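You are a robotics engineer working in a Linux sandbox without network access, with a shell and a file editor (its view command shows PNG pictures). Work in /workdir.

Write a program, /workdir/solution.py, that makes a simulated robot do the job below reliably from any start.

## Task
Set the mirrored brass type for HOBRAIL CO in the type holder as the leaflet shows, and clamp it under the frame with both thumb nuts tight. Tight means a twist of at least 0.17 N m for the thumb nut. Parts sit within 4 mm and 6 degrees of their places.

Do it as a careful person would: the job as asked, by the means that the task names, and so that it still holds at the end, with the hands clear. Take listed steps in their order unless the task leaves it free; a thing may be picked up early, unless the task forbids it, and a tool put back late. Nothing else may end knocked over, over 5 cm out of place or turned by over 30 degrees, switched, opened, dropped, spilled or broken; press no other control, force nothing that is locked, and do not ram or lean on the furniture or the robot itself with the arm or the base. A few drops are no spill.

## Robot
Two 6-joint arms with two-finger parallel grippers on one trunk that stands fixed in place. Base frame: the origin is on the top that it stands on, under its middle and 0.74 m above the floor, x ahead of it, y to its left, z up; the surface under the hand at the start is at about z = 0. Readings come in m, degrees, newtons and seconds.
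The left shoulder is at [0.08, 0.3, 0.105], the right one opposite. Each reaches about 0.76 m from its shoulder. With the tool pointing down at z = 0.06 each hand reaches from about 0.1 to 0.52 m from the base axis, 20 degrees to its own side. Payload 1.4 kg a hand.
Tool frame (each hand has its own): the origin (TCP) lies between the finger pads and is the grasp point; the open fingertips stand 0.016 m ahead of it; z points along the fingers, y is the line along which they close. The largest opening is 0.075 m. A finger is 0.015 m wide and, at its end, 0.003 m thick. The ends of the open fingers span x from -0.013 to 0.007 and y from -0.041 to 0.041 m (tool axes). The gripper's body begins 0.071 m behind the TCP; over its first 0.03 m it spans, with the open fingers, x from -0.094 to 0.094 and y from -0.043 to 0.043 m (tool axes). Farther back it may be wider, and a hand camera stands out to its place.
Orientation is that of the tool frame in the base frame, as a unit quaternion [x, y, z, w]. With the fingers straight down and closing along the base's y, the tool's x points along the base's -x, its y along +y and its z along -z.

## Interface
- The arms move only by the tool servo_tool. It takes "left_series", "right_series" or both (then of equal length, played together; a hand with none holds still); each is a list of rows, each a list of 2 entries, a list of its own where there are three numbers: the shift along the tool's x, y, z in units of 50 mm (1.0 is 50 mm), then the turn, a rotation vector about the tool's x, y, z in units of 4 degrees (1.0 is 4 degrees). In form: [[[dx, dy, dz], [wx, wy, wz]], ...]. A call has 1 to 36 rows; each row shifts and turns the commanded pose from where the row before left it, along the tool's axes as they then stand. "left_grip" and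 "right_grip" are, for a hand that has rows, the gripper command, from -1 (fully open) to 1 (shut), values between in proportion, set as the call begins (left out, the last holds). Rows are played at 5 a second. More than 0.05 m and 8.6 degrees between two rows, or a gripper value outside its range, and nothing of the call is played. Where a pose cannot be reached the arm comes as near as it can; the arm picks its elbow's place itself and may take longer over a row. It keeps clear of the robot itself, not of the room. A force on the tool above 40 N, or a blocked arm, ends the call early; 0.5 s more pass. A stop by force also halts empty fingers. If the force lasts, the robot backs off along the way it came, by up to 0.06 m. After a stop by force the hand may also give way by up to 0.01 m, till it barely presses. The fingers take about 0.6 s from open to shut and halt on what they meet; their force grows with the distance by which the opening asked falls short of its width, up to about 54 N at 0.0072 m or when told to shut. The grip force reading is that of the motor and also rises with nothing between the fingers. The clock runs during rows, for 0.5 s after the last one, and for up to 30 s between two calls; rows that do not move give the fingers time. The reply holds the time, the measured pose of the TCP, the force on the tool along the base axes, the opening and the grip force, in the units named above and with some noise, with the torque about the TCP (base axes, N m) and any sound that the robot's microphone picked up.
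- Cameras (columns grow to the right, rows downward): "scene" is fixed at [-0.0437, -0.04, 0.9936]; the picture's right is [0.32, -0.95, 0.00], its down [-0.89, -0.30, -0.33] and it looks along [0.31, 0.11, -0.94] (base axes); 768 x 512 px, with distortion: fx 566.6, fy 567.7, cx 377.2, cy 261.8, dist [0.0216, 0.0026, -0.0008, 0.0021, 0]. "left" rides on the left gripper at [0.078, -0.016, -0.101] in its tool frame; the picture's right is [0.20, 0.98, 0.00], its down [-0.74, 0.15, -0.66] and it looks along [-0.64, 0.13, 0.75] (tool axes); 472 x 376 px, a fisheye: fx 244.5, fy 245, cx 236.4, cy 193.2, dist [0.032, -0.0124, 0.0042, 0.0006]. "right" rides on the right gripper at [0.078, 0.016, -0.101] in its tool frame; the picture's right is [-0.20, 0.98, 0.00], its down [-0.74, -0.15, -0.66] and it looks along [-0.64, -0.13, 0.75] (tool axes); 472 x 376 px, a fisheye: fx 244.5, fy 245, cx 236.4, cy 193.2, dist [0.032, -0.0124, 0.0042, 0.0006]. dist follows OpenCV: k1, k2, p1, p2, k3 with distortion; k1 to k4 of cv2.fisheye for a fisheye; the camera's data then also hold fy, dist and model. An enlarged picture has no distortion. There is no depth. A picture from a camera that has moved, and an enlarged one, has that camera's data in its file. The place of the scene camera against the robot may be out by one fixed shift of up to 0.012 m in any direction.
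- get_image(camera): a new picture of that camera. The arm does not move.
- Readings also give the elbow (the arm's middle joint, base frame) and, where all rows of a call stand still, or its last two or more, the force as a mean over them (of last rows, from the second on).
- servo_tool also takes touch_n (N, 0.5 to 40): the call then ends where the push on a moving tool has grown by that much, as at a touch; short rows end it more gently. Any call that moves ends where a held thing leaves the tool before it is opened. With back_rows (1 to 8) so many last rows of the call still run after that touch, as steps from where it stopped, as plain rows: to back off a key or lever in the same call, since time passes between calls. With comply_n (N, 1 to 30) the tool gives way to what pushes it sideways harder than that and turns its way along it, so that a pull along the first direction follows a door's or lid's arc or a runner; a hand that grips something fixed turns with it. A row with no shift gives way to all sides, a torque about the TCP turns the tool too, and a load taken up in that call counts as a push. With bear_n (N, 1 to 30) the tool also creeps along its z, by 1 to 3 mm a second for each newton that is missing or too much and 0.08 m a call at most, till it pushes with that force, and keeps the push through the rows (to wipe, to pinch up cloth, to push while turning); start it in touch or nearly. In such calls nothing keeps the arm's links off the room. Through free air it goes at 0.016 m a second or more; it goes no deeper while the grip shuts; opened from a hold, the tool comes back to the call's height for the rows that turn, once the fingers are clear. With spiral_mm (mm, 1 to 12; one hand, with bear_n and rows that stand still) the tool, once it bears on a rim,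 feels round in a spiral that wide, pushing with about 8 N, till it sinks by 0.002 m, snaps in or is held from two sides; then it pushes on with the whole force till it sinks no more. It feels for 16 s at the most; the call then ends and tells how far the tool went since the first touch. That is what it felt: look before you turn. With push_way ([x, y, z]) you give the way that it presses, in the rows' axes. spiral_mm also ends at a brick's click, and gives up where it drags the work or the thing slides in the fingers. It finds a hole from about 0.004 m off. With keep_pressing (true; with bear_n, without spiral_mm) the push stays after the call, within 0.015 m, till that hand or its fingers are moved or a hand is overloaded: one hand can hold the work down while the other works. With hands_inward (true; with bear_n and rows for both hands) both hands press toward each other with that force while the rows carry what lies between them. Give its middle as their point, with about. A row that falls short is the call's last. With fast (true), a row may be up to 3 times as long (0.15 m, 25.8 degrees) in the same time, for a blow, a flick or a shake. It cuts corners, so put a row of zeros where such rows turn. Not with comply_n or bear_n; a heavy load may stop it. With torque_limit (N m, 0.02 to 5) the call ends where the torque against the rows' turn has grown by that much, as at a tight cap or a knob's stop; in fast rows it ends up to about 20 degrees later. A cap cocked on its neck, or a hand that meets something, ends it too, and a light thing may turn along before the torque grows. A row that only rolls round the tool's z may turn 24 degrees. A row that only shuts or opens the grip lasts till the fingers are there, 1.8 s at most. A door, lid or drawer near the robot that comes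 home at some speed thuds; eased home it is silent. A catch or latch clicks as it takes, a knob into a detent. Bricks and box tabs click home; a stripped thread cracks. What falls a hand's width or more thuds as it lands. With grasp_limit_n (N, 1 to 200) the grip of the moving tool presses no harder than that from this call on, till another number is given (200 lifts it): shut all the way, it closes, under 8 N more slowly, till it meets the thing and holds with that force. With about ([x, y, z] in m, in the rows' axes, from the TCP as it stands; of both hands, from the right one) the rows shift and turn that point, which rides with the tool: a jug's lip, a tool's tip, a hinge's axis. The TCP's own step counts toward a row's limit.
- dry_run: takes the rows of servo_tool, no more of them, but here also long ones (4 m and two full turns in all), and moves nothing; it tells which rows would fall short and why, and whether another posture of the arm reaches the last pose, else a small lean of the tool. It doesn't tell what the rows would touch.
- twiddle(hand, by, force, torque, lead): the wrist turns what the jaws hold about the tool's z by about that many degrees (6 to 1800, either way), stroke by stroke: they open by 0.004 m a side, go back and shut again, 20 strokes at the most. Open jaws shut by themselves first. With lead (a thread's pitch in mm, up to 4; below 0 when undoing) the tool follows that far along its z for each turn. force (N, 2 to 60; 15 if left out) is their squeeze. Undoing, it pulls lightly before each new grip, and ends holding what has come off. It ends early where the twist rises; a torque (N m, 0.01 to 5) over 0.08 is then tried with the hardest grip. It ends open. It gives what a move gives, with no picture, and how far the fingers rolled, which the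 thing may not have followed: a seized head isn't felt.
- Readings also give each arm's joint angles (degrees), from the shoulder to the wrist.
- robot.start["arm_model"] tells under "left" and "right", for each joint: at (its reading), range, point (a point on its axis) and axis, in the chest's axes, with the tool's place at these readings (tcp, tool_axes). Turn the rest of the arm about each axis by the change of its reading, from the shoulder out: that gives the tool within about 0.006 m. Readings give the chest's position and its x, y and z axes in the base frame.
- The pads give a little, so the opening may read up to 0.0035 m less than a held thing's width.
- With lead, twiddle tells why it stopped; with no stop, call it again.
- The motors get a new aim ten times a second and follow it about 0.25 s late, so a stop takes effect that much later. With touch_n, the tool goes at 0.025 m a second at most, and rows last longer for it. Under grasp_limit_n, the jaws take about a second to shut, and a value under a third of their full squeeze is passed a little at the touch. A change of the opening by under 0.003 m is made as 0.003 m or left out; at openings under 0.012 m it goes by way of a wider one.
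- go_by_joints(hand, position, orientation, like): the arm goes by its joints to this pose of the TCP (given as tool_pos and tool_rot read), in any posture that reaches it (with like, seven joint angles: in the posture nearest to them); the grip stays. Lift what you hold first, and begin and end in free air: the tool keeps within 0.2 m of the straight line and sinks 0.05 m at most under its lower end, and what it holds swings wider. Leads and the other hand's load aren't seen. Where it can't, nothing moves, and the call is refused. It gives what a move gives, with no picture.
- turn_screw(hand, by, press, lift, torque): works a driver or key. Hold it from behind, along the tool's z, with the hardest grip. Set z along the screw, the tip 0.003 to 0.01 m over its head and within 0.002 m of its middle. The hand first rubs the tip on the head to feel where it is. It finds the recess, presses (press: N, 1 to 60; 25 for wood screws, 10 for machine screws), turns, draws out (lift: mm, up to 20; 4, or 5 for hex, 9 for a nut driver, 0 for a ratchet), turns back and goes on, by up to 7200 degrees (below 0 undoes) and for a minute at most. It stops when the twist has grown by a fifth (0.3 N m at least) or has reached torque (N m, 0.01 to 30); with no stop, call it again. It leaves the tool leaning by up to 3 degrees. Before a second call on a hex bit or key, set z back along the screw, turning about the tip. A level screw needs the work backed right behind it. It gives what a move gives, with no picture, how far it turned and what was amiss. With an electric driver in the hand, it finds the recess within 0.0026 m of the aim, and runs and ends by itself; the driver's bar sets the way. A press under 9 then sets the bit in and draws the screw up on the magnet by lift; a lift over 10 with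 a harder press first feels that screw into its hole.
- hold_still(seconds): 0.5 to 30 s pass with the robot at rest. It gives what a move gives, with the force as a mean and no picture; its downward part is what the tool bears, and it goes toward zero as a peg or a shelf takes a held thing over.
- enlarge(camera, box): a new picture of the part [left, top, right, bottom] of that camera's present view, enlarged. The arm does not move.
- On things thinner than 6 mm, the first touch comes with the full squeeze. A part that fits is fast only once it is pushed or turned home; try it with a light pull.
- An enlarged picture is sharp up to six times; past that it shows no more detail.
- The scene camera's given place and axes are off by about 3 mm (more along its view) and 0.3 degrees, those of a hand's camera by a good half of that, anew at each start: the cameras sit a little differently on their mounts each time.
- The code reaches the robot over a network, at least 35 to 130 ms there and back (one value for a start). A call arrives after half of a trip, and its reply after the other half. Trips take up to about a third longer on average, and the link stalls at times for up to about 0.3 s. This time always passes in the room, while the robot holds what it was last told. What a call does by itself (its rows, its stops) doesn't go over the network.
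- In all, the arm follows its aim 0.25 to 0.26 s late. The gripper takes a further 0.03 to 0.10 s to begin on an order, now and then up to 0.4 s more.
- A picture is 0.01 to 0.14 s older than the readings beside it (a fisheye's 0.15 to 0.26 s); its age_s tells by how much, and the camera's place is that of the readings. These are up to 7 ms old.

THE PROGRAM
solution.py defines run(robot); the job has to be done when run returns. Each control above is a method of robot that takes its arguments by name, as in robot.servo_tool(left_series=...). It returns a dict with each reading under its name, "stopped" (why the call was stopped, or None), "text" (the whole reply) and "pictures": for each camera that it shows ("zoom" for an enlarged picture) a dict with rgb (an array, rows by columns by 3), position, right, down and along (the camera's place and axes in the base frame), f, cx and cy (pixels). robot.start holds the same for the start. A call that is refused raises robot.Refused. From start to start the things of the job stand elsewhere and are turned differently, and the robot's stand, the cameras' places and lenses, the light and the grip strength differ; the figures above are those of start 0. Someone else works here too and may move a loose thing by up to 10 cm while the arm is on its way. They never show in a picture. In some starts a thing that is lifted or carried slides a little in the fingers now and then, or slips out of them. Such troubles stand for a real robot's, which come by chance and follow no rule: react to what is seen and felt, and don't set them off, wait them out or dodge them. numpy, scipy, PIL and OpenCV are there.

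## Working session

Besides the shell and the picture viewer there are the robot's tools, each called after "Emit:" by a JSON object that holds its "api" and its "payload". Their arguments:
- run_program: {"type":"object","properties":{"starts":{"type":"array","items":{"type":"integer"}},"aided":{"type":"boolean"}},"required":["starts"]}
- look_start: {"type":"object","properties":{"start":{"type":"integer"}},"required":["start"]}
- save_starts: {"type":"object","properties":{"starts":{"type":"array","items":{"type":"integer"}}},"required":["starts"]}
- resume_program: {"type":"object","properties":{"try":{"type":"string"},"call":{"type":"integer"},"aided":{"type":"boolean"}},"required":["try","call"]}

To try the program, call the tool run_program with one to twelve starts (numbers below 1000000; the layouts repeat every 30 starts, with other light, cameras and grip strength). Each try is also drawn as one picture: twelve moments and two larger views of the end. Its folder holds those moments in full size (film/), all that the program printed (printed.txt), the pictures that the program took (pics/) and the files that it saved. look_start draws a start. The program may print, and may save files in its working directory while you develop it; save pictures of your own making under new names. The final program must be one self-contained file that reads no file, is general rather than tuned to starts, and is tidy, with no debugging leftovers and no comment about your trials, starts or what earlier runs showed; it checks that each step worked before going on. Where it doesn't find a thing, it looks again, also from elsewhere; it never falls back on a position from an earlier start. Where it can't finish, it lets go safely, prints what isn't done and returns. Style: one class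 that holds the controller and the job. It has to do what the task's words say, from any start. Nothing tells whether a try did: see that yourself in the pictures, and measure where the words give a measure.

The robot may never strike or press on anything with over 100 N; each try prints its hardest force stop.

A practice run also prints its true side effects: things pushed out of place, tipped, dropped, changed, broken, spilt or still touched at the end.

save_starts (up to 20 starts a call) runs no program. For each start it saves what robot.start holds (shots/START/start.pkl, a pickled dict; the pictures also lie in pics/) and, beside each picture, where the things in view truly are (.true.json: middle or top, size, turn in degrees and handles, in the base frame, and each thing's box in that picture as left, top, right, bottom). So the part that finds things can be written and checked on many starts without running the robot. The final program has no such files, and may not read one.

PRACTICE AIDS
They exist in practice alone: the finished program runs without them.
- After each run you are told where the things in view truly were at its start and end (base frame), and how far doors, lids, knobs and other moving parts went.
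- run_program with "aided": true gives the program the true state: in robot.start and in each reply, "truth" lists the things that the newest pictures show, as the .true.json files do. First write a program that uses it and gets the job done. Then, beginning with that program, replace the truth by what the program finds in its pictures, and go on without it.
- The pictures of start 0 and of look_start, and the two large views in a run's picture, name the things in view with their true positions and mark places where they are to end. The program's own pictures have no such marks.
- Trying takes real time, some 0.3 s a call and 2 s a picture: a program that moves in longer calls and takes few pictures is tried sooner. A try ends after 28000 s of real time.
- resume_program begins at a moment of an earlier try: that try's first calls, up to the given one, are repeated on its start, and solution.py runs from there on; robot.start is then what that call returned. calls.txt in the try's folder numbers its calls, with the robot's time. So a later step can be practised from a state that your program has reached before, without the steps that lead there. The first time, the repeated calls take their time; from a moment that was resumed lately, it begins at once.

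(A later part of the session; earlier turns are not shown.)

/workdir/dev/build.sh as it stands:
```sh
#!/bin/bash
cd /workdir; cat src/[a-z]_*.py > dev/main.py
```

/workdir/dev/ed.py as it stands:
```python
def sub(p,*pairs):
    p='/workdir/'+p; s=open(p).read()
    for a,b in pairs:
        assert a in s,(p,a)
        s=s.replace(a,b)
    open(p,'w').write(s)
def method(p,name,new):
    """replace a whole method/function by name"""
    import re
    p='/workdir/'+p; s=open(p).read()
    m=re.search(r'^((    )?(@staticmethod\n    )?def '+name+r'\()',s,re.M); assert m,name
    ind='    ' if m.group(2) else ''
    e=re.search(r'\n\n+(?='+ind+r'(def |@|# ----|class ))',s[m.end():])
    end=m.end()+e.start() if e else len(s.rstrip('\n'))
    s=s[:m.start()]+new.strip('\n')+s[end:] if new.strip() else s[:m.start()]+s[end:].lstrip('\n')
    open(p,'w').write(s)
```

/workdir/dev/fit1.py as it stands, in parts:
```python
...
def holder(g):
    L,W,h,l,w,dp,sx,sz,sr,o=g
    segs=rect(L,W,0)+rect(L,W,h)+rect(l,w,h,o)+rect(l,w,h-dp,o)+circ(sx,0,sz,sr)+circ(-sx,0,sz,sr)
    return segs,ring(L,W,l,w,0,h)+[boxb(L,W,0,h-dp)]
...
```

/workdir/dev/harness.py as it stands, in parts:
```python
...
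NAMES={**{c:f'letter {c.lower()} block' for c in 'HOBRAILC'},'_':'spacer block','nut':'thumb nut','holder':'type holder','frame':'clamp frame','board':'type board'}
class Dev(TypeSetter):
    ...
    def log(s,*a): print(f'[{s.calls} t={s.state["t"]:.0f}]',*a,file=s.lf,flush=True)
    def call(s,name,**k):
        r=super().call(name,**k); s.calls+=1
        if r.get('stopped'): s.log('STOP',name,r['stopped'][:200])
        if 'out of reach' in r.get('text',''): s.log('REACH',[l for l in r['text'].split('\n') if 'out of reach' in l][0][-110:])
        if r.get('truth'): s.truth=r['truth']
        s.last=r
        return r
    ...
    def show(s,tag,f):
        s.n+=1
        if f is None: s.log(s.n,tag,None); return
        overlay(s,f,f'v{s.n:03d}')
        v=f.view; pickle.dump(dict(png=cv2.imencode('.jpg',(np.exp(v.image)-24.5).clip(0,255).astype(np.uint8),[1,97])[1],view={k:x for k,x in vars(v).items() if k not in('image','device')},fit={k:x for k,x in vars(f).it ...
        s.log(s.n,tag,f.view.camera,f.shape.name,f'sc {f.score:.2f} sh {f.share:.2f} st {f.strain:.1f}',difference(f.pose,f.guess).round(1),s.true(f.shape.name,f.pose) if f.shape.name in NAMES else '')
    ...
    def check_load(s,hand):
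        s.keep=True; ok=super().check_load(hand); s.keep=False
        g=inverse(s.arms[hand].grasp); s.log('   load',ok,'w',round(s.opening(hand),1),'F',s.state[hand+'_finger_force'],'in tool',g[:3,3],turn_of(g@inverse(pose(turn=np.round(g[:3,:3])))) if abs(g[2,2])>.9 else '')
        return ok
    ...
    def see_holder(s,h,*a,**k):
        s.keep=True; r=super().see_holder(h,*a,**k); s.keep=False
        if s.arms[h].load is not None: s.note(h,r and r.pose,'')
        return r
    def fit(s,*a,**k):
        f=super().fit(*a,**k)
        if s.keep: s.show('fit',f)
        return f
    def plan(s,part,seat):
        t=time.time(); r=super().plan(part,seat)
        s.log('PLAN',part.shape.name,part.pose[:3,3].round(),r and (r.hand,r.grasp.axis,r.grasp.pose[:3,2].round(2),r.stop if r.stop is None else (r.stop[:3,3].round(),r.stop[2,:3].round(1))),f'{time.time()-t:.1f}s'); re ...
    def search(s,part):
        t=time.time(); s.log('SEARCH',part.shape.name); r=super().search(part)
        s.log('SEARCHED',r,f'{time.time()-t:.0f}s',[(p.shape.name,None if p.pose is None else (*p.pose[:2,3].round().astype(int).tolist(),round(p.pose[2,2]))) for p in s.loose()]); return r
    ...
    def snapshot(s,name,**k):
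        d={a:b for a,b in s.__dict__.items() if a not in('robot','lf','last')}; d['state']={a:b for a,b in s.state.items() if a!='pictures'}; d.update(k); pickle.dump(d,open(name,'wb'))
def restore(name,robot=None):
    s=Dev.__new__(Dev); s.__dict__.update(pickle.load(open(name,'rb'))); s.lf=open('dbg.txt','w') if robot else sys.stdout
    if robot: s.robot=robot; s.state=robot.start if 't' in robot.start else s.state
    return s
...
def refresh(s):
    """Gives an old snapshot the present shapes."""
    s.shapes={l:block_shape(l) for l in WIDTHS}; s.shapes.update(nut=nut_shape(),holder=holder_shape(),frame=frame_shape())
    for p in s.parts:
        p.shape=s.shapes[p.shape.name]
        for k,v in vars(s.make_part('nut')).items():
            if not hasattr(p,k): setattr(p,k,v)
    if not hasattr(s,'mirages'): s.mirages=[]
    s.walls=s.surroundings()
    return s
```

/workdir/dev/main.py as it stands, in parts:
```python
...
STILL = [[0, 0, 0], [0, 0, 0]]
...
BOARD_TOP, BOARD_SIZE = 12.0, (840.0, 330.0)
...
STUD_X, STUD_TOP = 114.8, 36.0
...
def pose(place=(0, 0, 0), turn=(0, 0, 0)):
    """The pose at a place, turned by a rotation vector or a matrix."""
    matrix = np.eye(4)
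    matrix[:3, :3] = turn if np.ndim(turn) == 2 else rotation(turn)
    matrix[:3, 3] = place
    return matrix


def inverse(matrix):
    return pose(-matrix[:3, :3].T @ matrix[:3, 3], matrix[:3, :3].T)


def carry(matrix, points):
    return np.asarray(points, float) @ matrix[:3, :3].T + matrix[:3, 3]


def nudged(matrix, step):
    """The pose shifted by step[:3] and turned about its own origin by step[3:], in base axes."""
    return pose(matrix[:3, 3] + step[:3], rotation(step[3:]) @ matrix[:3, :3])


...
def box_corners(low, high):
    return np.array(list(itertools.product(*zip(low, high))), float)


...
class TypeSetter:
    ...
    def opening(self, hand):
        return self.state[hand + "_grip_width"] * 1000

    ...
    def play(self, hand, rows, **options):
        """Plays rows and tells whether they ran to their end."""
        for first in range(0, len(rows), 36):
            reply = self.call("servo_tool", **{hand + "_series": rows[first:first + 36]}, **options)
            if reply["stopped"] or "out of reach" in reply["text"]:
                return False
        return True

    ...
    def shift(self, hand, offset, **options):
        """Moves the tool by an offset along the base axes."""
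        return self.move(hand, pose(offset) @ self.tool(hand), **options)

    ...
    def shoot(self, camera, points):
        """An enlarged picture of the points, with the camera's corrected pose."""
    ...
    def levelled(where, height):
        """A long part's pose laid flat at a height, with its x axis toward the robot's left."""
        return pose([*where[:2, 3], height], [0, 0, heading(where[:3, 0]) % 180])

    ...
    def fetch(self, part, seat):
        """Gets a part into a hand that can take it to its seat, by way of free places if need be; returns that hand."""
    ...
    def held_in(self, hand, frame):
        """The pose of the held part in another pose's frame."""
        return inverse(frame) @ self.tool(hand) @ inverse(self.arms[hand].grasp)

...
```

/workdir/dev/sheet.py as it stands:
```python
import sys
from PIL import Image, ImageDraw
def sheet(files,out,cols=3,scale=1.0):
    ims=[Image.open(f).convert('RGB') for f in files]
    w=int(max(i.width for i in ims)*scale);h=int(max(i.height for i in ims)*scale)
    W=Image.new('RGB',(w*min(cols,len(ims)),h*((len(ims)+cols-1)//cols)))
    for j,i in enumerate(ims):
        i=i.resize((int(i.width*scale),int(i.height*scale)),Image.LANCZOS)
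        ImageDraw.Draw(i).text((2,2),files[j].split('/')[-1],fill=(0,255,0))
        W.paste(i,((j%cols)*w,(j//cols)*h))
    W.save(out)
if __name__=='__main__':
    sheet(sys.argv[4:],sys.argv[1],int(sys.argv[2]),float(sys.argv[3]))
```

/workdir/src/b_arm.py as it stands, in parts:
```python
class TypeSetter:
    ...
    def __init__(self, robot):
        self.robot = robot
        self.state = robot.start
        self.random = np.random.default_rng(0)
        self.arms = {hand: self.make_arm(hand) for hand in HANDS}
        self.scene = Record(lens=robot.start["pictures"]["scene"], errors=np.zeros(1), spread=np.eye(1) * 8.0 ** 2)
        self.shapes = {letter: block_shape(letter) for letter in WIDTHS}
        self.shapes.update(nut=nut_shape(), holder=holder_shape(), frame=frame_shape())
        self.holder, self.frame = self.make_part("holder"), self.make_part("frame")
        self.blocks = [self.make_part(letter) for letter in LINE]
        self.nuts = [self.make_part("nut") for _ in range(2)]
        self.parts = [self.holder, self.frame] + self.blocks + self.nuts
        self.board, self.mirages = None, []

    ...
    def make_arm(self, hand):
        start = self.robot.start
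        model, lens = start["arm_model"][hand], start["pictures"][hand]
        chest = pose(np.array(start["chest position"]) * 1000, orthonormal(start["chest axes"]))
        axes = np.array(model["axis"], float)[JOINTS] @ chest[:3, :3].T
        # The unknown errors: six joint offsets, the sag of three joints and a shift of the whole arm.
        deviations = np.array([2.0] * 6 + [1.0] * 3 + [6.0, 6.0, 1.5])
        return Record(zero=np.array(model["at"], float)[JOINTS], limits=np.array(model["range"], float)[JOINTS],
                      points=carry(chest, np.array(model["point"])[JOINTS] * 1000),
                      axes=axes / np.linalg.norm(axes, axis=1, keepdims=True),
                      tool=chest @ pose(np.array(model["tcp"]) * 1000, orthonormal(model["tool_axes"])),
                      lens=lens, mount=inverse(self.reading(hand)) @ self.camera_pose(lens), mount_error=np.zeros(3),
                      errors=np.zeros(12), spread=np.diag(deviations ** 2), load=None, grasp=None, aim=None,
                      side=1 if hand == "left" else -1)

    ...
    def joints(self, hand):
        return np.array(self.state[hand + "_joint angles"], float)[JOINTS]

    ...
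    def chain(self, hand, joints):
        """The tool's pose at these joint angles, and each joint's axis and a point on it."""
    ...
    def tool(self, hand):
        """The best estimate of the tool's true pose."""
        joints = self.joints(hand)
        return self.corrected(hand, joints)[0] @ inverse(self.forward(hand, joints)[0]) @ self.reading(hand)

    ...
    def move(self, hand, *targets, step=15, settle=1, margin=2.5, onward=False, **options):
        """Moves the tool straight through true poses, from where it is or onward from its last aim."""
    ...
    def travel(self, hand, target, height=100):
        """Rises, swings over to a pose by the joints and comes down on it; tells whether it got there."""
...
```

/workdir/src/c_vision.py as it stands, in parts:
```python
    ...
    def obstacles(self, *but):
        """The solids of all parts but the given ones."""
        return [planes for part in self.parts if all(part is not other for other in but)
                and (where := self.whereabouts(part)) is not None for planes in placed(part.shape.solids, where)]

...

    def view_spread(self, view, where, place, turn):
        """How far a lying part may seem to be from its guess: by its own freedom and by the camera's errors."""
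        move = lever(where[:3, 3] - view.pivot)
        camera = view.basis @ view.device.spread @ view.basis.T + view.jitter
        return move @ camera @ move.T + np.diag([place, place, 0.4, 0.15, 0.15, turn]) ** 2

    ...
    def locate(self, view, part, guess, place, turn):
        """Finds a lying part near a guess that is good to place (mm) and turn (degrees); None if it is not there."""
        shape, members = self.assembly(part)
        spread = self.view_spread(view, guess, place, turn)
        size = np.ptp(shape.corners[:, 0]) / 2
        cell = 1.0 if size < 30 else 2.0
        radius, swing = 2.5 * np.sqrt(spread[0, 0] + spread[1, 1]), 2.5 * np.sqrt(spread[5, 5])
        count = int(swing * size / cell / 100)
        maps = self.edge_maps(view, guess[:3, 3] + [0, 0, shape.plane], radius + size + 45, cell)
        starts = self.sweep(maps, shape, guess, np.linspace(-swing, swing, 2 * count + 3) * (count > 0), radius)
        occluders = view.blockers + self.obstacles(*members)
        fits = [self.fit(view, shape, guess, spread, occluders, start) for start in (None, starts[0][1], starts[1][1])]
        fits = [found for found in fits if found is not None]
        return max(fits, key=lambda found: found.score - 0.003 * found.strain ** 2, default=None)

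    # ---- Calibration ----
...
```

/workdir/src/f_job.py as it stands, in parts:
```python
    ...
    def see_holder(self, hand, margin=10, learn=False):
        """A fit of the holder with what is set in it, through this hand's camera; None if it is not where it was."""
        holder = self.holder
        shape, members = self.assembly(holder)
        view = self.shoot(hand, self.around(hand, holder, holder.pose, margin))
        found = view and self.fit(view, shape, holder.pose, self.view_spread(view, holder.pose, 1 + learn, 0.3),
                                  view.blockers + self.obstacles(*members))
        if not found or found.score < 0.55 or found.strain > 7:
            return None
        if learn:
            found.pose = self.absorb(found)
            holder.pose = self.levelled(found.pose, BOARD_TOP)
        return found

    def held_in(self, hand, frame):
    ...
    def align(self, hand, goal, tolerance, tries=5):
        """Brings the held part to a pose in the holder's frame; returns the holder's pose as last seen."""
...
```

```bash
cd /workdir && cut -c1-170 runs/017_start1/dbg.txt | sed -n 3,200p | grep -v "locate"
```

```text
[606 t=886] PLAN frame [376.  82.  20.] ('left', 1, array([ 0.,  0., -1.]), None) 0.2s
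[630 t=906] 257 fit left frame sc 0.70 sh 0.46 st 1.5 [ 0.3  0.2  1.6 -1.6 -0.2 -0.4] err [-3.19 -9.44] yaw 0.2 tz 0.061 tilt 1
[630 t=906] 258 fit left frame sc 0.76 sh 0.46 st 1.0 [ 0.2  0.2  1.9 -0.8 -0.1 -0.4] err [-3.25 -9.41] yaw 0.1 tz 0.061 tilt 1
[630 t=906]    load True w 49.4 F 50.5 in tool [-9.67  0.19 16.4 ] [-0.09 -0.69  0.42]
[630 t=906] FRAME fetched left
[632 t=908] 259 fit left frame sc 0.77 sh 0.47 st 1.6 [ 0.8  2.2  0.3 -0.4  0.3 -0. ] err [-1.67 -7.57] yaw 0.1 tz 0.087 tilt 2
[632 t=908] 260 fit left frame sc 0.82 sh 0.47 st 0.8 [ 0.8  2.3  0.3  0.5  0.1 -0. ] err [-1.65 -7.49] yaw 0.1 tz 0.087 tilt 2
[632 t=908]    load True w 49.4 F 51.0 in tool [-7.22  0.26 16.16] [ 0.16 -0.21  0.44]
[634 t=910] 261 fit left holder sc 0.63 sh 0.32 st 2.3 [ 1.7 -1.1  1.  -0.9  0.  -0.1] err [ -1.37 -11.93] yaw -0.1 tz 0.03 tilt 0
[634 t=910]     at [-0.3  1.3 51.9] [-0.2 -0.8  0.3] F [-0.6, 0.1, -1.5] TRUE [-3.47  0.98 47.  ] tilt 1
[636 t=911] 262 fit left holder sc 0.62 sh 0.30 st 2.8 [ 2.6 -1.1  0.9 -1.   0.1  0.1] err [ -0.49 -11.94] yaw 0.2 tz 0.03 tilt 0
[636 t=911]     at [ 0.4  0.1 48.1] [-0.3 -0.6 -0.1] F [-0.2, -0.5, -1.8] TRUE [-2.85 -0.93 43.  ] tilt 1
[637 t=911] 263 fit left holder sc 0.60 sh 0.29 st 2.8 [ 2.4 -1.   1.1 -0.9  0.3  0.7] err [ -0.69 -11.82] yaw 0.7 tz 0.03 tilt 0
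[637 t=911]     at [ 0.4  0.  47.9] [-0.5 -0.4 -0.7] F [-0.2, -0.5, -1.8] TRUE [-2.85 -0.93 43.  ] tilt 1
[639 t=912] 264 fit left holder sc 0.65 sh 0.29 st 2.8 [ 2.2 -0.6  1.6 -0.9  0.3  0.2] err [ -0.89 -11.42] yaw 0.2 tz 0.03 tilt 0
[639 t=912]     at [-0.3 -0.1 40.8] [-0.4 -0.1  0.1] F [-0.8, -1.9, -1.1] TRUE [-2.85 -0.93 37.  ] tilt 0
[641 t=914] 265 fit left holder sc 0.65 sh 0.33 st 2.7 [ 2.2 -1.2  1.2 -0.8  0.5  0.4] err [ -0.91 -12.06] yaw 0.5 tz 0.03 tilt 0
[641 t=914]     at [ 0.3  0.2 40.2] [-0.4  0.3 -0.1] F [0.0, -1.9, 5.2] TRUE [-2.85 -0.93 36.  ] tilt 0
[643 t=916] 266 fit left frame sc 0.79 sh 0.46 st 0.8 [-0.1 -0.6 -0.7 -1.3  0.3  0. ] err [-0.97 -7.74] yaw 0.4 tz 0.053 tilt 0
[643 t=916] 267 fit left frame sc 0.79 sh 0.47 st 0.3 [-0.1 -0.6 -0.8 -1.2  0.3  0. ] err [-0.96 -7.75] yaw 0.4 tz 0.053 tilt 0
[643 t=916]    load True w 49.4 F 50.7 in tool [-7.82  0.29 16.89] [ 0.09 -1.51  0.41]
[644 t=916] 268 fit left holder sc 0.68 sh 0.31 st 2.3 [ 2.1  0.2  2.  -0.5  0.2  0.4] err [ -0.97 -10.61] yaw 0.4 tz 0.03 tilt 0
[644 t=916]     at [-0.5  0.  39.4] [-0.2  1.7 -0.1] F [-0.3, 0.0, -1.3] TRUE [-2.85 -0.93 37.  ] tilt 0
[646 t=917] 269 fit left holder sc 0.87 sh 0.28 st 4.0 [ 2.4  2.1  4.4 -0.7  0.2  0.2] err [-0.65 -8.77] yaw 0.3 tz 0.03 tilt 0
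[646 t=917]     at [-2.4 -0.6 38.8] [0.8 0.6 0.1] F [-0.5, 0.7, -1.9] TRUE [-2.85 -0.93 38.  ] tilt 2
[648 t=918] 270 fit left holder sc 0.87 sh 0.27 st 3.8 [ 1.6  1.5  4.5 -0.6  0.1  0. ] err [-1.46 -9.29] yaw 0.1 tz 0.03 tilt 0
[648 t=918]     at [-1.9 -1.4 39.2] [0.4 0.4 0.2] F [-0.2, 1.0, -0.8] TRUE [-2.54 -1.88 39.  ] tilt 2
[650 t=919] 271 fit left holder sc 0.88 sh 0.29 st 3.7 [ 1.4  1.5  4.4 -0.7  0.1 -0. ] err [-1.63 -9.33] yaw 0.0 tz 0.03 tilt 0
[650 t=919]     at [-0.2 -0.7 40.4] [-0.2 -0.3  0.1] F [0.6, -0.4, -1.1] TRUE [-0.64 -1.26 40.  ] tilt 2
[652 t=920] 272 fit left holder sc 0.86 sh 0.33 st 4.0 [ 2.   1.6  4.6 -0.8 -0.   0.1] err [-1.05 -9.22] yaw 0.1 tz 0.03 tilt 0
[652 t=920]     at [ 1.   0.2 39.7] [ 0.1 -0.3  0. ] F [0.9, -1.2, -2.6] TRUE [ 0.  0. 39.] tilt 2
[654 t=922] 273 fit left holder sc 0.85 sh 0.35 st 3.9 [ 1.6  1.2  4.6 -0.8  0.1 -0. ] err [-1.46 -9.6 ] yaw 0.0 tz 0.03 tilt 0
[654 t=922]     at [ 1.1  0.5 39.5] [-0.  -0.3  0.2] F [0.5, -0.5, -1.3] TRUE [ 0.  0. 39.] tilt 2
[656 t=923] 274 fit left holder sc 0.79 sh 0.40 st 4.2 [ 1.7  1.3  4.3 -0.8  0.8 -0.1] err [-1.34 -9.49] yaw -0.0 tz 0.03 tilt 0
[656 t=923]     at [ 0.9  0.8 32.6] [-0.7 -0.2  0. ] F [-0.5, -1.1, -1.6] TRUE [ 0.95  0.31 32.  ] tilt 2
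[658 t=925] 275 fit left holder sc 0.78 sh 0.40 st 3.9 [ 2.3  1.8  4.2 -0.5  0.7  0.1] err [-0.74 -9.01] yaw 0.2 tz 0.03 tilt 0
[658 t=925]     at [-0.5  0.8 24.3] [-1.2  0.4 -0.4] F [-0.1, 0.0, -1.0] TRUE [ 0.  0. 24.] tilt 1
[660 t=928] FRAME True
```

```bash
cd /workdir/runs/017_start1 && python3 ../../dev/sheet.py /tmp/s.png 2 1 v260.jpg v264.jpg v271.jpg v275.jpg
```

```text
(no output)
```

View /tmp/s.png

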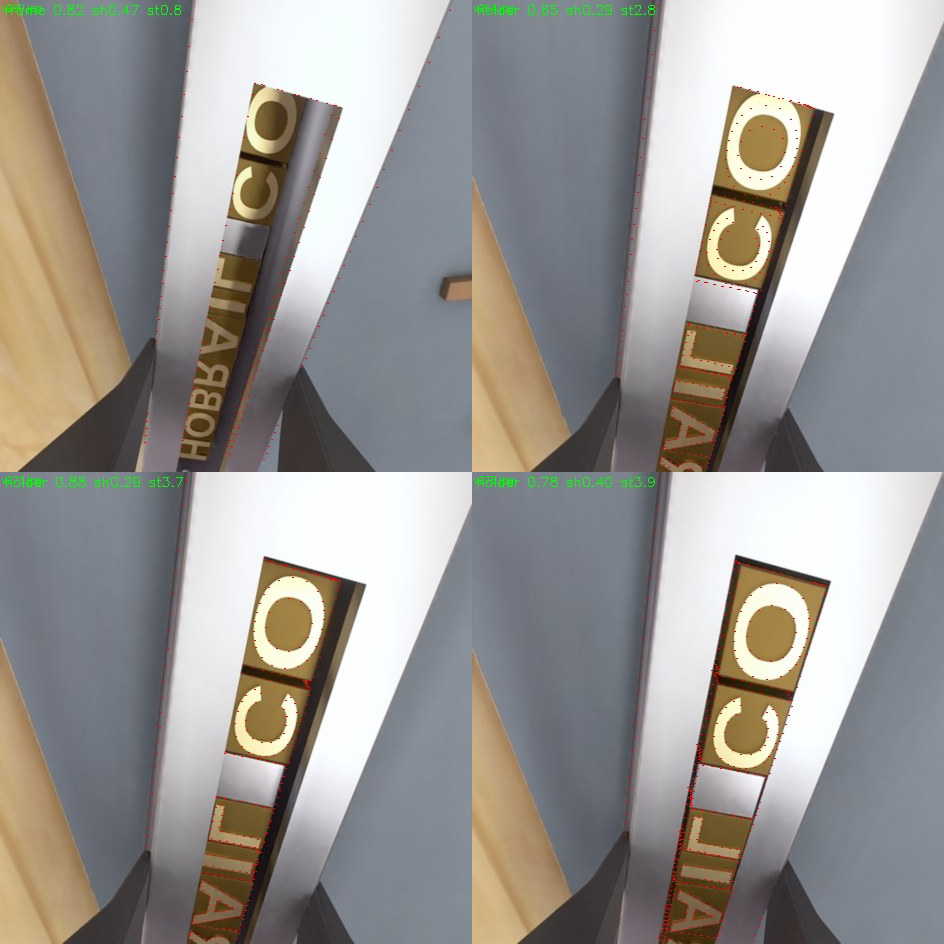

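```bash
cd /workdir && python3 - <<'E'
import sys; sys.path.insert(0,'dev')
from ed import *
sub('src/c_vision.py',('''    def view_spread(self''','''    def best_fit(self, view, shape, guess, spread, occluders, starts=()):
        """The best of fits from the given starts and, while none is convincing, from random ones."""
        best, root = None, np.linalg.cholesky(spread)
        for attempt, start in enumerate([*starts, None] + [nudged(guess, root @ self.random.normal(0, 1.2, 6)) for _ in range(7)]):
            if best is not None and best.score > 0.9 - 0.02 * attempt and attempt >= len(starts):
                break
            found = self.fit(view, shape, guess, spread, occluders, start)
            if found and (best is None or found.score - 0.003 * found.strain ** 2 > best.score - 0.003 * best.strain ** 2):
                best = found
        return best

    def view_spread(self'''),
('''        occluders = view.blockers + self.obstacles(*members)
        fits = [self.fit(view, shape, guess, spread, occluders, start) for start in (None, starts[0][1], starts[1][1])]
        fits = [found for found in fits if found is not None]
        return max(fits, key=lambda found: found.score - 0.003 * found.strain ** 2, default=None)
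''','''        return self.best_fit(view, shape, guess, spread, view.blockers + self.obstacles(*members), [None, starts[0][1], starts[1][1]])
'''))
sub('src/f_job.py',('''        found = view and self.fit(view, shape, holder.pose, self.view_spread(view, holder.pose, 1 + learn, 0.3),
                                  view.blockers + self.obstacles(*members))
        if not found or found.score < 0.55 or found.strain > 7:
            return None
''','''        found = view and self.best_fit(view, shape, holder.pose, self.view_spread(view, holder.pose, 1 + learn, 0.3),
                                       view.blockers + self.obstacles(*members), [self.arms[hand].holder_seen])
        if not found or found.score < 0.55 or found.strain > 7:
            return None
'''),('''            holder.pose = self.levelled(found.pose, BOARD_TOP)
        return found''','''            holder.pose = self.levelled(found.pose, BOARD_TOP)
        self.arms[hand].holder_seen = found.pose
        return found'''))
sub('src/b_arm.py',('aim=None,','aim=None, holder_seen=None,'),("self.board, self.mirages = None, []","self.board, self.walls, self.rests, self.mirages = None, [], [], []"))
sub('dev/harness.py',('''    def fit(s,*a,**k):
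        f=super().fit(*a,**k)
        if s.keep: s.show('fit',f)
        return f
''','''    def fit(s,*a,**k):
        f=super().fit(*a,**k); s.nfit=getattr(s,'nfit',0)+1
        if s.keep: s.show('fit',f)
        return f
    def best_fit(s,*a,**k):
        keep,s.keep,s.nfit=s.keep,False,0; f=super().best_fit(*a,**k); s.keep=keep
        if keep: s.show(f'fit x{s.nfit}',f)
        return f
'''),("    if not hasattr(s,'mirages')","    for a in s.arms.values(): a.holder_seen=getattr(a,'holder_seen',None)\n    if not hasattr(s,'mirages')"))
E
dev/build.sh; python3 - <<'E'
import sys; sys.path.insert(0,'/workdir/dev')
from harness import *
s=refresh(restore('/workdir/runs/017_start1/snap660.pkl'))
print(s.arms['left'].limits.T, s.arms['right'].limits.T)
a=s.arms['left']; m,ax,pt=s.chain('left',a.zero); print(carry(inverse(m),pt[5]), m[:3,:3].T@ax[5])
print([n.pose[:3,3] for n in s.nuts])
E
cat > solution.py <<'E'
import sys; sys.path.insert(0,'/workdir/dev')
from harness import *
def run(robot):
    s=refresh(restore('/workdir/runs/017_start1/snap660.pkl',robot))
    s.move('left', pose([0,0,40])@s.tool('left'), left_grip=-1)
    s.see_holder('left',130,learn=True)
    nut=max(s.nuts,key=lambda n:n.pose[1,3])
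    seat=pose([STUD_X,0,36])
    hand=s.fetch(nut,seat); arm=s.arms[hand]
    s.log('NUT fetched',hand,s.joints(hand))
    s.travel(hand,s.holder.pose@pose([0,0,25])@seat@arm.grasp)
    s.check_load(hand); s.see_holder(hand,40,learn=True)
    s.align(hand,pose([0,0,12])@seat,[1.5,1.5,2,1,1,20])
    s.align(hand,pose([0,0,3])@seat,[.6,.6,1.5,1,1,20])
    s.log('NUT above',s.joints(hand)); s.snapshot(f'snap{s.calls}.pkl')
E
```

```text
[[-148.  -88.    2.  -88.    2. -118.]
 [ 173.  118.  175.   88.  178.  118.]] [[-148.  -88.    2.  -88.    2. -118.]
 [ 173.  118.  175.   88.  178.  118.]]
[ -44.02   -0.05 -130.98] [ 0. -0. -1.]
[array([409.02, -87.02,  12.  ]), array([434.13, 189.71,  12.  ])]
```

Emit:
{"api": "resume_program", "payload": {"try": "017_start1", "call": 660, "aided": true}}

```text
start 1: the program ran to its end; ended at 961 s after 25 calls; force stops 0; side effects: type nut0 is still touched; picture: runs/018_start1/film.png
truly, at the start (base frame, m): type holder middle [0.238, 0.018, 0.03], turned -108.0 degrees; letter h block middle [0.195, -0.214, 0.024], turned -19.0 degrees; letter o block middle [0.319, 0.417, 0.024], turned -143.0 degrees; letter b block middle [0.428, -0.162, 0.024], turned -102.0 degrees; letter r block middle [0.406, 0.411, 0.024], turned -139.0 degrees; letter a block middle [0.2, 0.303, 0.024], turned -160.0 degrees; letter i block middle [0.493, 0.01, 0.024], turned -126.0 degrees; letter l block middle [0.448, 0.112, 0.024], turned -32.0 degrees; spacer block middle [0.185, 0.338, 0.024], turned -98.0 degrees; letter c block middle [0.34, -0.208, 0.024], turned 144.0 degrees; letter o block middle [0.491, 0.097, 0.024], turned 173.0 degrees; clamp frame middle [0.38, 0.09, 0.024], turned -90.0 degrees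; thumb nut middle [0.439, 0.197, 0.02], turned 96.0 degrees; thumb nut middle [0.412, -0.079, 0.02], turned 61.0 degrees; type board middle [0.345, 0.09, 0.01], turned -90.0 degrees; blue t-shirt middle [0.282, -0.519, 0.032], its own corners (two of the hem, then the upper outer ends) [[0.361, -0.515, 0.001], [0.289, -0.523, 0.001], [0.233, -0.421, 0.001], [0.337, -0.596, 0.001]], the middle of its top edge [0.198, -0.497, 0.005], 20% lying open
truly, at the end (base frame, m): type holder middle [0.238, 0.018, 0.03], turned -108.0 degrees; letter h block middle [0.214, -0.056, 0.036], turned 72.0 degrees; letter o block middle [0.262, 0.09, 0.036], turned 72.0 degrees; letter b block middle [0.226, -0.021, 0.036], turned -108.0 degrees; letter r block middle [0.231, -0.005, 0.036], turned -108.0 degrees; letter a block middle [0.237, 0.013, 0.036], turned -108.0 degrees; letter i block middle [0.241, 0.029, 0.036], turned -108.0 degrees; letter l block middle [0.246, 0.042, 0.036], turned -108.0 degrees; spacer block middle [0.25, 0.055, 0.036], turned 72.0 degrees; letter c block middle [0.256, 0.07, 0.036], turned -108.0 degrees; letter o block middle [0.22, -0.038, 0.036], turned 72.0 degrees; clamp frame middle [0.238, 0.018, 0.038], turned -108.0 degrees; thumb nut middle [0.274, 0.127, 0.056], turned -72.0 degrees; thumb nut middle [0.412, -0.079, 0.02], turned 61.0 degrees; type board middle [0.345, 0.09, 0.01], turned -90.0 degrees; blue t-shirt middle [0.282, -0.519, 0.032], its own corners (two of the hem, then the upper outer ends) [[0.361, -0.515, 0.001], [0.289, -0.523, 0.001], [0.233, -0.421, 0.001], [0.337, -0.596, 0.001]], the middle of its top edge [0.198, -0.497, 0.005], 20% lying open
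```

```bash
cd /workdir && cut -c1-170 runs/018_start1/dbg.txt; cat runs/018_start1/printed.txt | tail
```

```text
[662 t=930] 276 fit x6 left holder sc 0.78 sh 0.92 st 3.7 [ 0.5  2.2  3.9 -0.7  0.5 -0.2] err [-2.54 -8.64] yaw -0.1 tz 0.03 tilt 0
[662 t=930] PLAN nut [434. 190.  12.] ('left', 1, array([ 0.,  0., -1.]), None) 3.6s
[665 t=939] 277 locate left nut sc 0.85 sh 1.00 st 2.1 [0.8 1.9 2.7 0.  0.2 1.1] err [-4.09 -5.36] yaw -35.2 tz 0.02 tilt 0
[667 t=940] 278 locate left nut sc 0.86 sh 1.00 st 1.6 [ 1.  -0.1  2.   0.1  0.1  0.2] err [-3.08 -5.44] yaw -34.9 tz 0.02 tilt 0
[669 t=942] 279 locate left nut sc 0.81 sh 1.00 st 1.4 [-0.1 -0.2  1.7  0.1  0.3  0.1] err [-3.21 -5.64] yaw -34.8 tz 0.02 tilt 0
[673 t=947] 280 fit left nut sc 0.93 sh 0.83 st 1.0 [ 0.3  0.1  1.2 -0.2 -0.1  0. ] err [-3.27 -5.7 ] yaw -34.6 tz 0.059 tilt 0
[673 t=947] 281 fit left nut sc 0.93 sh 0.81 st 0.6 [ 0.4  0.2  1.4 -0.2 -0.1  0. ] err [-3.23 -5.58] yaw -34.6 tz 0.059 tilt 0
[673 t=947]    load True w 22.9 F 28.9 in tool [-0.38  0.23 22.46] [-0.2  -0.08 -0.  ]
[673 t=947] NUT fetched left [ 20.7  28.3  80.9  74.1  90.8 -98. ]
[676 t=956] 282 fit left nut sc 0.94 sh 0.80 st 0.4 [ 0.1 -0.3  0.2 -0.4  0.3 -0. ] err [ -4.69 -10.99] yaw -35.2 tz 0.081 tilt 1
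[676 t=956] 283 fit left nut sc 0.94 sh 0.80 st 0.4 [ 0.1 -0.3  0.3 -0.4  0.3 -0. ] err [ -4.7  -11.05] yaw -35.2 tz 0.081 tilt 1
[676 t=956]    load True w 22.9 F 28.8 in tool [-0.09  0.01 22.21] [-0.33  0.41  0.  ]
[677 t=956] 284 fit x7 left holder sc 0.78 sh 0.37 st 1.6 [-1.8 -2.1  1.1  0.2  0.3  0.1] err [ -4.34 -10.89] yaw 0.0 tz 0.03 tilt 0
[677 t=956]     at [117.4  -2.1  63.3] [-0.6  0.5 -0.2] F [-0.1, 1.0, -0.2] TRUE [117.62  -2.79  61.5 ] tilt 1
[678 t=956] 285 fit x5 left holder sc 0.80 sh 0.37 st 1.2 [ 0.  -0.1  1.2  0.1  0.3  0. ] err [ -4.28 -10.93] yaw 0.0 tz 0.03 tilt 0
[678 t=956]     at [117.5  -2.1  63.2] [-0.6  0.4 -0.2] F [-0.1, 1.0, -0.2] TRUE [117.62  -2.79  61.5 ] tilt 1
[680 t=958] 286 fit x5 left holder sc 0.80 sh 0.37 st 1.0 [ 0.1 -0.2  0.8  0.2  0.3 -0. ] err [ -4.25 -11.03] yaw -0.0 tz 0.03 tilt 0
[680 t=958]     at [114.6   0.1  50.1] [-0.2  0.1 -0.3] F [-1.0, 1.2, 0.4] TRUE [114.79  -0.56  47.5 ] tilt 1
[682 t=959] 287 fit x5 left holder sc 0.81 sh 0.37 st 1.1 [ 0.2 -0.   0.7  0.2  0.3 -0. ] err [ -4.12 -10.87] yaw -0.0 tz 0.03 tilt 0
[682 t=959]     at [114.9   0.4  47.8] [-0.2  0.1  0. ] F [-1.0, 0.9, -0.5] TRUE [115.74  -0.25  45.5 ] tilt 1
[683 t=959] 288 fit x5 left holder sc 0.81 sh 0.37 st 1.1 [ 0.2 -0.   0.7  0.2  0.3 -0. ] err [ -4.08 -10.88] yaw -0.0 tz 0.03 tilt 0
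[683 t=959]     at [114.9   0.5  47.8] [-0.2  0.1  0. ] F [-1.0, 0.9, -0.5] TRUE [115.74  -0.25  45.5 ] tilt 1
[685 t=961] 289 fit x3 left holder sc 0.84 sh 0.36 st 0.6 [ 0.7 -0.5  0.7 -0.   0.1  0. ] err [ -3.65 -11.35] yaw 0.0 tz 0.03 tilt 0
[685 t=961]     at [114.7   0.3  39.1] [ 0.5 -0.   0.3] F [-0.1, -0.3, -0.1] TRUE [114.79  -0.56  36.5 ] tilt 1
[685 t=961] NUT above [ 29.9   1.8 115.1  65.9  91.4 102.1]
```

```bash
cd /workdir/runs/018_start1 && python3 ../../dev/sheet.py /tmp/s.png 2 1 v279.jpg v283.jpg v286.jpg v289.jpg
```

```text
(no output)
```

View /tmp/s.png

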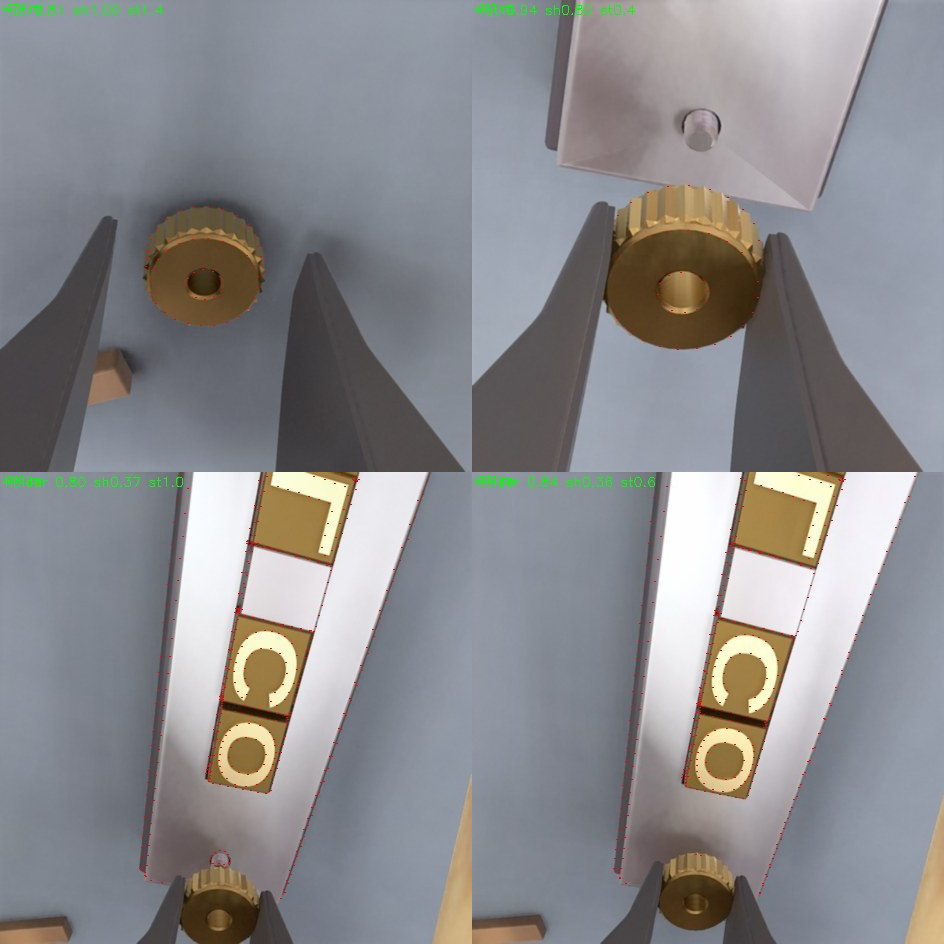

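```bash
cd /workdir && cat >> dev/harness.py <<'E'
def tn(s,name='nut'):
    H=[t for t in s.truth if 'holder' in t['name']]
    if not H: return 'no holder'
    Hp=pose([*np.array(H[0]['centre'][:2])*1000,12],[0,0,H[0]['yaw']%180])
    return [(carry(inverse(Hp),np.array(t['centre'])*1000-[0,0,7.5]).round(1).tolist(),t['yaw'],t['tilt']) for t in s.truth if t['name']==NAMES[name] and t['centre'][2]>.03]
def brief(s,h):
    t=s.last.get('text','').split('\n')
    return [l[:400] for l in t if not any(l.startswith(k) for k in('left_','right_','chest','t:'))],s.state[h+'_force'],s.state[h+'_wrist_torque'],s.joints(h),s.opening(h)
E
cat > solution.py <<'E'
import sys; sys.path.insert(0,'/workdir/dev')
from harness import *
def run(robot):
    s=refresh(restore('/workdir/runs/018_start1/snap685.pkl',robot)); hand='left'; arm=s.arms[hand]
    def rep(tag):
        b=brief(s,hand); t=s.held_in(hand,s.holder.pose)[:3,3]; s.shoot(hand,carry(s.holder.pose,[STUD_X,0,36])+box_corners((-25,-25,-10),(25,25,20))); s.log(tag,b,t,tn(s))
    s.play(hand,[STILL]*8,bear_n=3); rep('bear')
    for k in range(4):
        s.call('twiddle',hand=hand,by=720,force=15,torque=0.25,lead=1); rep('twiddle')
E
```

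```text
(no output)
```

Emit:
{"api": "resume_program", "payload": {"try": "018_start1", "call": 685, "aided": true}}

```text
start 1: the program ran to its end; ended at 1176 s after 10 calls; force stops 0; side effects: none; picture: runs/019_start1/film.png
truly, at the start (base frame, m): type holder middle [0.238, 0.018, 0.03], turned -108.0 degrees; letter h block middle [0.195, -0.214, 0.024], turned -19.0 degrees; letter o block middle [0.319, 0.417, 0.024], turned -143.0 degrees; letter b block middle [0.428, -0.162, 0.024], turned -102.0 degrees; letter r block middle [0.406, 0.411, 0.024], turned -139.0 degrees; letter a block middle [0.2, 0.303, 0.024], turned -160.0 degrees; letter i block middle [0.493, 0.01, 0.024], turned -126.0 degrees; letter l block middle [0.448, 0.112, 0.024], turned -32.0 degrees; spacer block middle [0.185, 0.338, 0.024], turned -98.0 degrees; letter c block middle [0.34, -0.208, 0.024], turned 144.0 degrees; letter o block middle [0.491, 0.097, 0.024], turned 173.0 degrees; clamp frame middle [0.38, 0.09, 0.024], turned -90.0 degrees; thumb nut middle [0.439, 0.197, 0.02], turned 96.0 degrees; thumb nut middle [0.412, -0.079, 0.02], turned 61.0 degrees; type board middle [0.345, 0.09, 0.01], turned -90.0 degrees; blue t-shirt middle [0.282, -0.519, 0.032], its own corners (two of the hem, then the upper outer ends) [[0.361, -0.515, 0.001], [0.289, -0.523, 0.001], [0.233, -0.421, 0.001], [0.337, -0.596, 0.001]], the middle of its top edge [0.198, -0.497, 0.005], 20% lying open
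truly, at the end (base frame, m): type holder middle [0.238, 0.018, 0.03], turned -108.0 degrees; letter h block middle [0.214, -0.056, 0.036], turned 72.0 degrees; letter o block middle [0.262, 0.09, 0.036], turned 72.0 degrees; letter b block middle [0.226, -0.021, 0.036], turned -108.0 degrees; letter r block middle [0.231, -0.005, 0.036], turned -108.0 degrees; letter a block middle [0.237, 0.013, 0.036], turned -108.0 degrees; letter i block middle [0.242, 0.029, 0.036], turned -108.0 degrees; letter l block middle [0.246, 0.042, 0.036], turned -108.0 degrees; spacer block middle [0.25, 0.055, 0.036], turned 72.0 degrees; letter c block middle [0.256, 0.07, 0.036], turned -108.0 degrees; letter o block middle [0.22, -0.038, 0.036], turned 72.0 degrees; clamp frame middle [0.238, 0.018, 0.038], turned -108.0 degrees; thumb nut middle [0.274, 0.127, 0.049], turned 13.0 degrees; thumb nut middle [0.412, -0.079, 0.02], turned 61.0 degrees; type board middle [0.345, 0.09, 0.01], turned -90.0 degrees; blue t-shirt middle [0.282, -0.519, 0.032], its own corners (two of the hem, then the upper outer ends) [[0.361, -0.515, 0.001], [0.289, -0.523, 0.001], [0.233, -0.421, 0.001], [0.337, -0.596, 0.001]], the middle of its top edge [0.198, -0.497, 0.005], 20% lying open
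```

```bash
cd /workdir && cut -c1-900 runs/019_start1/dbg.txt; cat runs/019_start1/printed.txt | tail; ls runs/019_start1/pics
```

```text
[687 t=964] bear (["left joints allow a turn about the tool's z of: [230.0, -10.0]"], [0.1, 0.1, 4.8], [0.03, 0.07, 0.03], array([ 29.9,   1.9, 115.3,  65.7,  91.4, 102.2]), 22.8) [114.13  -0.62  39.14] [([114.8, -0.6, 35.5], -72.0, 0)]
[689 t=1012] twiddle (['fingers rolled: 720.0', 'strokes: 5'], [0.7, 0.5, 0.4], [0.02, -0.01, 0.03], array([ 45.7,   9. , 107.4,  66.8,  90.7, -59.3]), 56.800000000000004) [114.06  -1.08  39.35] [([114.8, -0.6, 33.5], -59.0, 0)]
[691 t=1076] twiddle (['fingers rolled: 720.0', 'strokes: 5'], [0.9, 0.4, -0.4], [0.02, 0.02, 0.0], array([ 45.9,   9.9, 106.4,  67.8,  91.4, -57.1]), 55.7) [115.37  -0.41  40.41] [([114.8, -0.6, 31.5], -56.0, 0)]
[692 t=1137] STOP twiddle the twist at the wrist rose to the torque asked for
[693 t=1137] twiddle (['fingers rolled: 679.0', 'strokes: 6', 'stopped: the twist at the wrist rose to the torque asked for'], [0.5, 0.4, 0.4], [0.02, 0.02, 0.0], array([ 41.8,  14. , 102. ,  67.8,  90.8, -25.2]), 35.6) [114.43  -2.94  37.76] [([114.8, -0.6, 29.5], 13.0, 0)]
[694 t=1176] STOP twiddle the twist at the wrist rose to the torque asked for
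[695 t=1176] twiddle (['fingers rolled: 134.0', 'strokes: 3', 'stopped: the twist at the wrist rose to the torque asked for'], [0.6, 0.4, -1.5], [0.0, 0.01, 0.01], array([ 31.4,  12.1, 104.8,  69.1,  91.9,  56.4]), 75.0) [114.89   0.24  36.4 ] [([114.8, -0.6, 29.5], 13.0, 0)]
738_zoom.json
738_zoom.png
740_zoom.json
740_zoom.png
743_zoom.json
743_zoom.png
746_zoom.json
746_zoom.png
749_zoom.json
749_zoom.png
751_zoom.json
751_zoom.png
```

```bash
cd /workdir && cat > solution.py <<'E'
import sys; sys.path.insert(0,'/workdir/dev')
from harness import *
def run(robot):
    s=refresh(restore('/workdir/runs/018_start1/snap685.pkl',robot)); hand='left'; arm=s.arms[hand]; s.calls=691
    def rep(tag):
        b=brief(s,hand); t=s.held_in(hand,s.holder.pose)[:3,3]; s.shoot(hand,carry(s.holder.pose,[STUD_X,0,36])+box_corners((-25,-25,-10),(25,25,20))); s.log(tag,b,t,tn(s),[(t['centre'],t['yaw']) for t in s.truth if 'holder' in t['name']])
    s.shift(hand,[0,0,-6]); rep('low')
    for tq,f,by in ((.07,15,900),(.12,15,200),(.17,15,200),(.25,15,200),(.25,40,200),(.35,40,200),(.5,60,200),(.8,60,200),(1.3,60,200)):
        s.call('twiddle',hand=hand,by=by,force=f,torque=tq,lead=1); rep(f'twiddle {tq} {f}')
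E
```

```text
(no output)
```

Emit:
{"api": "resume_program", "payload": {"try": "019_start1", "call": 691, "aided": true}}

```text
start 1: the program ran to its end; ended at 1348 s after 20 calls; force stops 0; side effects: type frame is still touched; picture: runs/020_start1/film.png
truly, at the start (base frame, m): type holder middle [0.238, 0.018, 0.03], turned -108.0 degrees; letter h block middle [0.195, -0.214, 0.024], turned -19.0 degrees; letter o block middle [0.319, 0.417, 0.024], turned -143.0 degrees; letter b block middle [0.428, -0.162, 0.024], turned -102.0 degrees; letter r block middle [0.406, 0.411, 0.024], turned -139.0 degrees; letter a block middle [0.2, 0.303, 0.024], turned -160.0 degrees; letter i block middle [0.493, 0.01, 0.024], turned -126.0 degrees; letter l block middle [0.448, 0.112, 0.024], turned -32.0 degrees; spacer block middle [0.185, 0.338, 0.024], turned -98.0 degrees; letter c block middle [0.34, -0.208, 0.024], turned 144.0 degrees; letter o block middle [0.491, 0.097, 0.024], turned 173.0 degrees; clamp frame middle [0.38, 0.09, 0.024], turned -90.0 degrees; thumb nut middle [0.439, 0.197, 0.02], turned 96.0 degrees; thumb nut middle [0.412, -0.079, 0.02], turned 61.0 degrees; type board middle [0.345, 0.09, 0.01], turned -90.0 degrees; blue t-shirt middle [0.282, -0.519, 0.032], its own corners (two of the hem, then the upper outer ends) [[0.361, -0.515, 0.001], [0.289, -0.523, 0.001], [0.233, -0.421, 0.001], [0.337, -0.596, 0.001]], the middle of its top edge [0.198, -0.497, 0.005], 20% lying open
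truly, at the end (base frame, m): type holder middle [0.235, 0.019, 0.03], turned -107.0 degrees; letter h block middle [0.213, -0.055, 0.036], turned 73.0 degrees; letter o block middle [0.257, 0.091, 0.036], turned 74.0 degrees; letter b block middle [0.224, -0.02, 0.036], turned -107.0 degrees; letter r block middle [0.228, -0.004, 0.036], turned -107.0 degrees; letter a block middle [0.234, 0.014, 0.036], turned -107.0 degrees; letter i block middle [0.238, 0.031, 0.036], turned -107.0 degrees; letter l block middle [0.242, 0.043, 0.036], turned -107.0 degrees; spacer block middle [0.246, 0.056, 0.036], turned 73.0 degrees; letter c block middle [0.251, 0.072, 0.036], turned -107.0 degrees; letter o block middle [0.218, -0.037, 0.036], turned 73.0 degrees; clamp frame middle [0.235, 0.02, 0.038], turned -107.0 degrees; thumb nut middle [0.268, 0.129, 0.049], turned 0.0 degrees; thumb nut middle [0.412, -0.079, 0.02], turned 61.0 degrees; type board middle [0.345, 0.09, 0.01], turned -90.0 degrees; blue t-shirt middle [0.282, -0.519, 0.032], its own corners (two of the hem, then the upper outer ends) [[0.361, -0.515, 0.001], [0.289, -0.523, 0.001], [0.233, -0.421, 0.001], [0.337, -0.596, 0.001]], the middle of its top edge [0.198, -0.497, 0.005], 20% lying open
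```

```bash
cd /workdir && grep -v STOP runs/020_start1/dbg.txt | cut -c1-500; cat runs/020_start1/printed.txt | tail
```

```text
[693 t=1077] low (["left joints allow a turn about the tool's z of: [60.0, -190.0]"], [2.0, -0.6, 0.8], [0.02, 0.02, 0.06], array([ 45.7,   9.9, 107.8,  65.9,  91.1, -57.5]), 55.7) [115.25  -1.18  33.69] [([114.8, -0.6, 31.5], -56.0, 0)] [([0.238, 0.018, 0.03], -108.0)]
[695 t=1145] twiddle 0.07 15 (['fingers rolled: 599.0', 'strokes: 7', 'stopped: the twist at the wrist rose to the torque asked for'], [0.4, 0.7, 0.1], [0.01, -0.01, 0.02], array([ 43.4,  12.7, 105.3,  65.8,  91.3, -37.2]), 35.9) [116.8   -1.05  30.89] [([114.8, -0.6, 29.5], 25.0, 0)] [([0.238, 0.018, 0.03], -108.0)]
[697 t=1175] twiddle 0.12 15 (['fingers rolled: 61.0', 'strokes: 3', 'stopped: the twist at the wrist rose to the torque asked for'], [-0.3, 0.3, -0.4], [0.01, 0.02, 0.01], array([ 30.2,   8.2, 110.6,  64.4,  91.9,  67.7]), 55.800000000000004) [116.65  -1.16  29.7 ] [([114.8, -0.6, 29.5], 24.0, 0)] [([0.238, 0.018, 0.03], -108.0)]
[699 t=1224] twiddle 0.17 15 (['fingers rolled: 136.0', 'strokes: 4', 'stopped: the twist at the wrist rose to the torque asked for'], [0.9, 2.8, 1.6], [-0.01, 0.02, 0.01], array([ 32.9,  12.5, 104.9,  67. ,  93.9,  36.6]), 74.80000000000001) [125.33   0.96  32.91] [([114.8, -0.6, 29.5], 18.0, 0)] [([0.238, 0.018, 0.03], -108.0)]
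[701 t=1247] twiddle 0.25 15 (['fingers rolled: 200.0', 'strokes: 3'], [-0.3, 0.5, 0.1], [0.01, -0.03, 0.01], array([ 35.5,  13.8, 103.6,  65.8,  92. ,  20.7]), 36.2) [116.05  -2.16  31.41] [([114.8, -0.6, 29.5], 17.0, 0)] [([0.238, 0.018, 0.03], -108.0)]
[703 t=1260] twiddle 0.25 40 (['fingers rolled: 18.0', 'strokes: 2', 'stopped: the twist at the wrist rose to the torque asked for'], [-0.1, -0.1, -0.7], [0.06, 0.0, 0.0], array([ 37.9,  14.6, 102.7,  66. ,  91.4,   2.2]), 36.4) [115.71  -1.97  31.12] [([114.8, -0.6, 29.5], 11.0, 0)] [([0.238, 0.018, 0.03], -108.0)]
[705 t=1277] twiddle 0.35 40 (['fingers rolled: 62.0', 'strokes: 2', 'stopped: the twist at the wrist rose to the torque asked for'], [0.3, 0.5, -0.5], [-0.03, 0.0, 0.02], array([ 38.7,  14.1, 103.2,  65.4,  90.7,  -5. ]), 35.5) [115.11  -2.39  31.35] [([114.8, -0.6, 29.5], 7.0, 0)] [([0.238, 0.018, 0.03], -108.0)]
[707 t=1330] twiddle 0.5 60 (['fingers rolled: 200.0', 'strokes: 5'], [-0.4, -0.1, 0.5], [-0.02, 0.02, -0.01], array([ 35.7,  15.3, 101.1,  66.4,  90.5,  10.6]), 75.0) [115.7   -8.9   33.73] [([115.1, 1.7, 29.5], -1.0, 0)] [([0.237, 0.018, 0.03], -108.0)]
[709 t=1346] twiddle 0.8 60 (['fingers rolled: 8.0', 'strokes: 1', 'stopped: the grip shut on nothing'], [0.0, 0.2, 1.2], [0.01, -0.01, 0.0], array([ 37.5,  15.5, 102.1,  63.8,  90.3,   0.4]), 0.0) [111.64 -13.54  27.51] [([114.8, 0.6, 29.5], 0.0, 0)] [([0.235, 0.019, 0.03], -107.0)]
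[711 t=1348] twiddle 1.3 60 (['fingers rolled: 0.0', 'strokes: 0', 'stopped: the jaws are shut, and hold nothing'], [0.2, -0.5, 0.3], [0.01, -0.02, -0.01], array([ 37.5,  15.5, 102.1,  63.8,  90.3,   0.4]), 0.0) [111.64 -13.54  27.51] [([114.8, 0.6, 29.5], 0.0, 0)] [([0.235, 0.019, 0.03], -107.0)]
```

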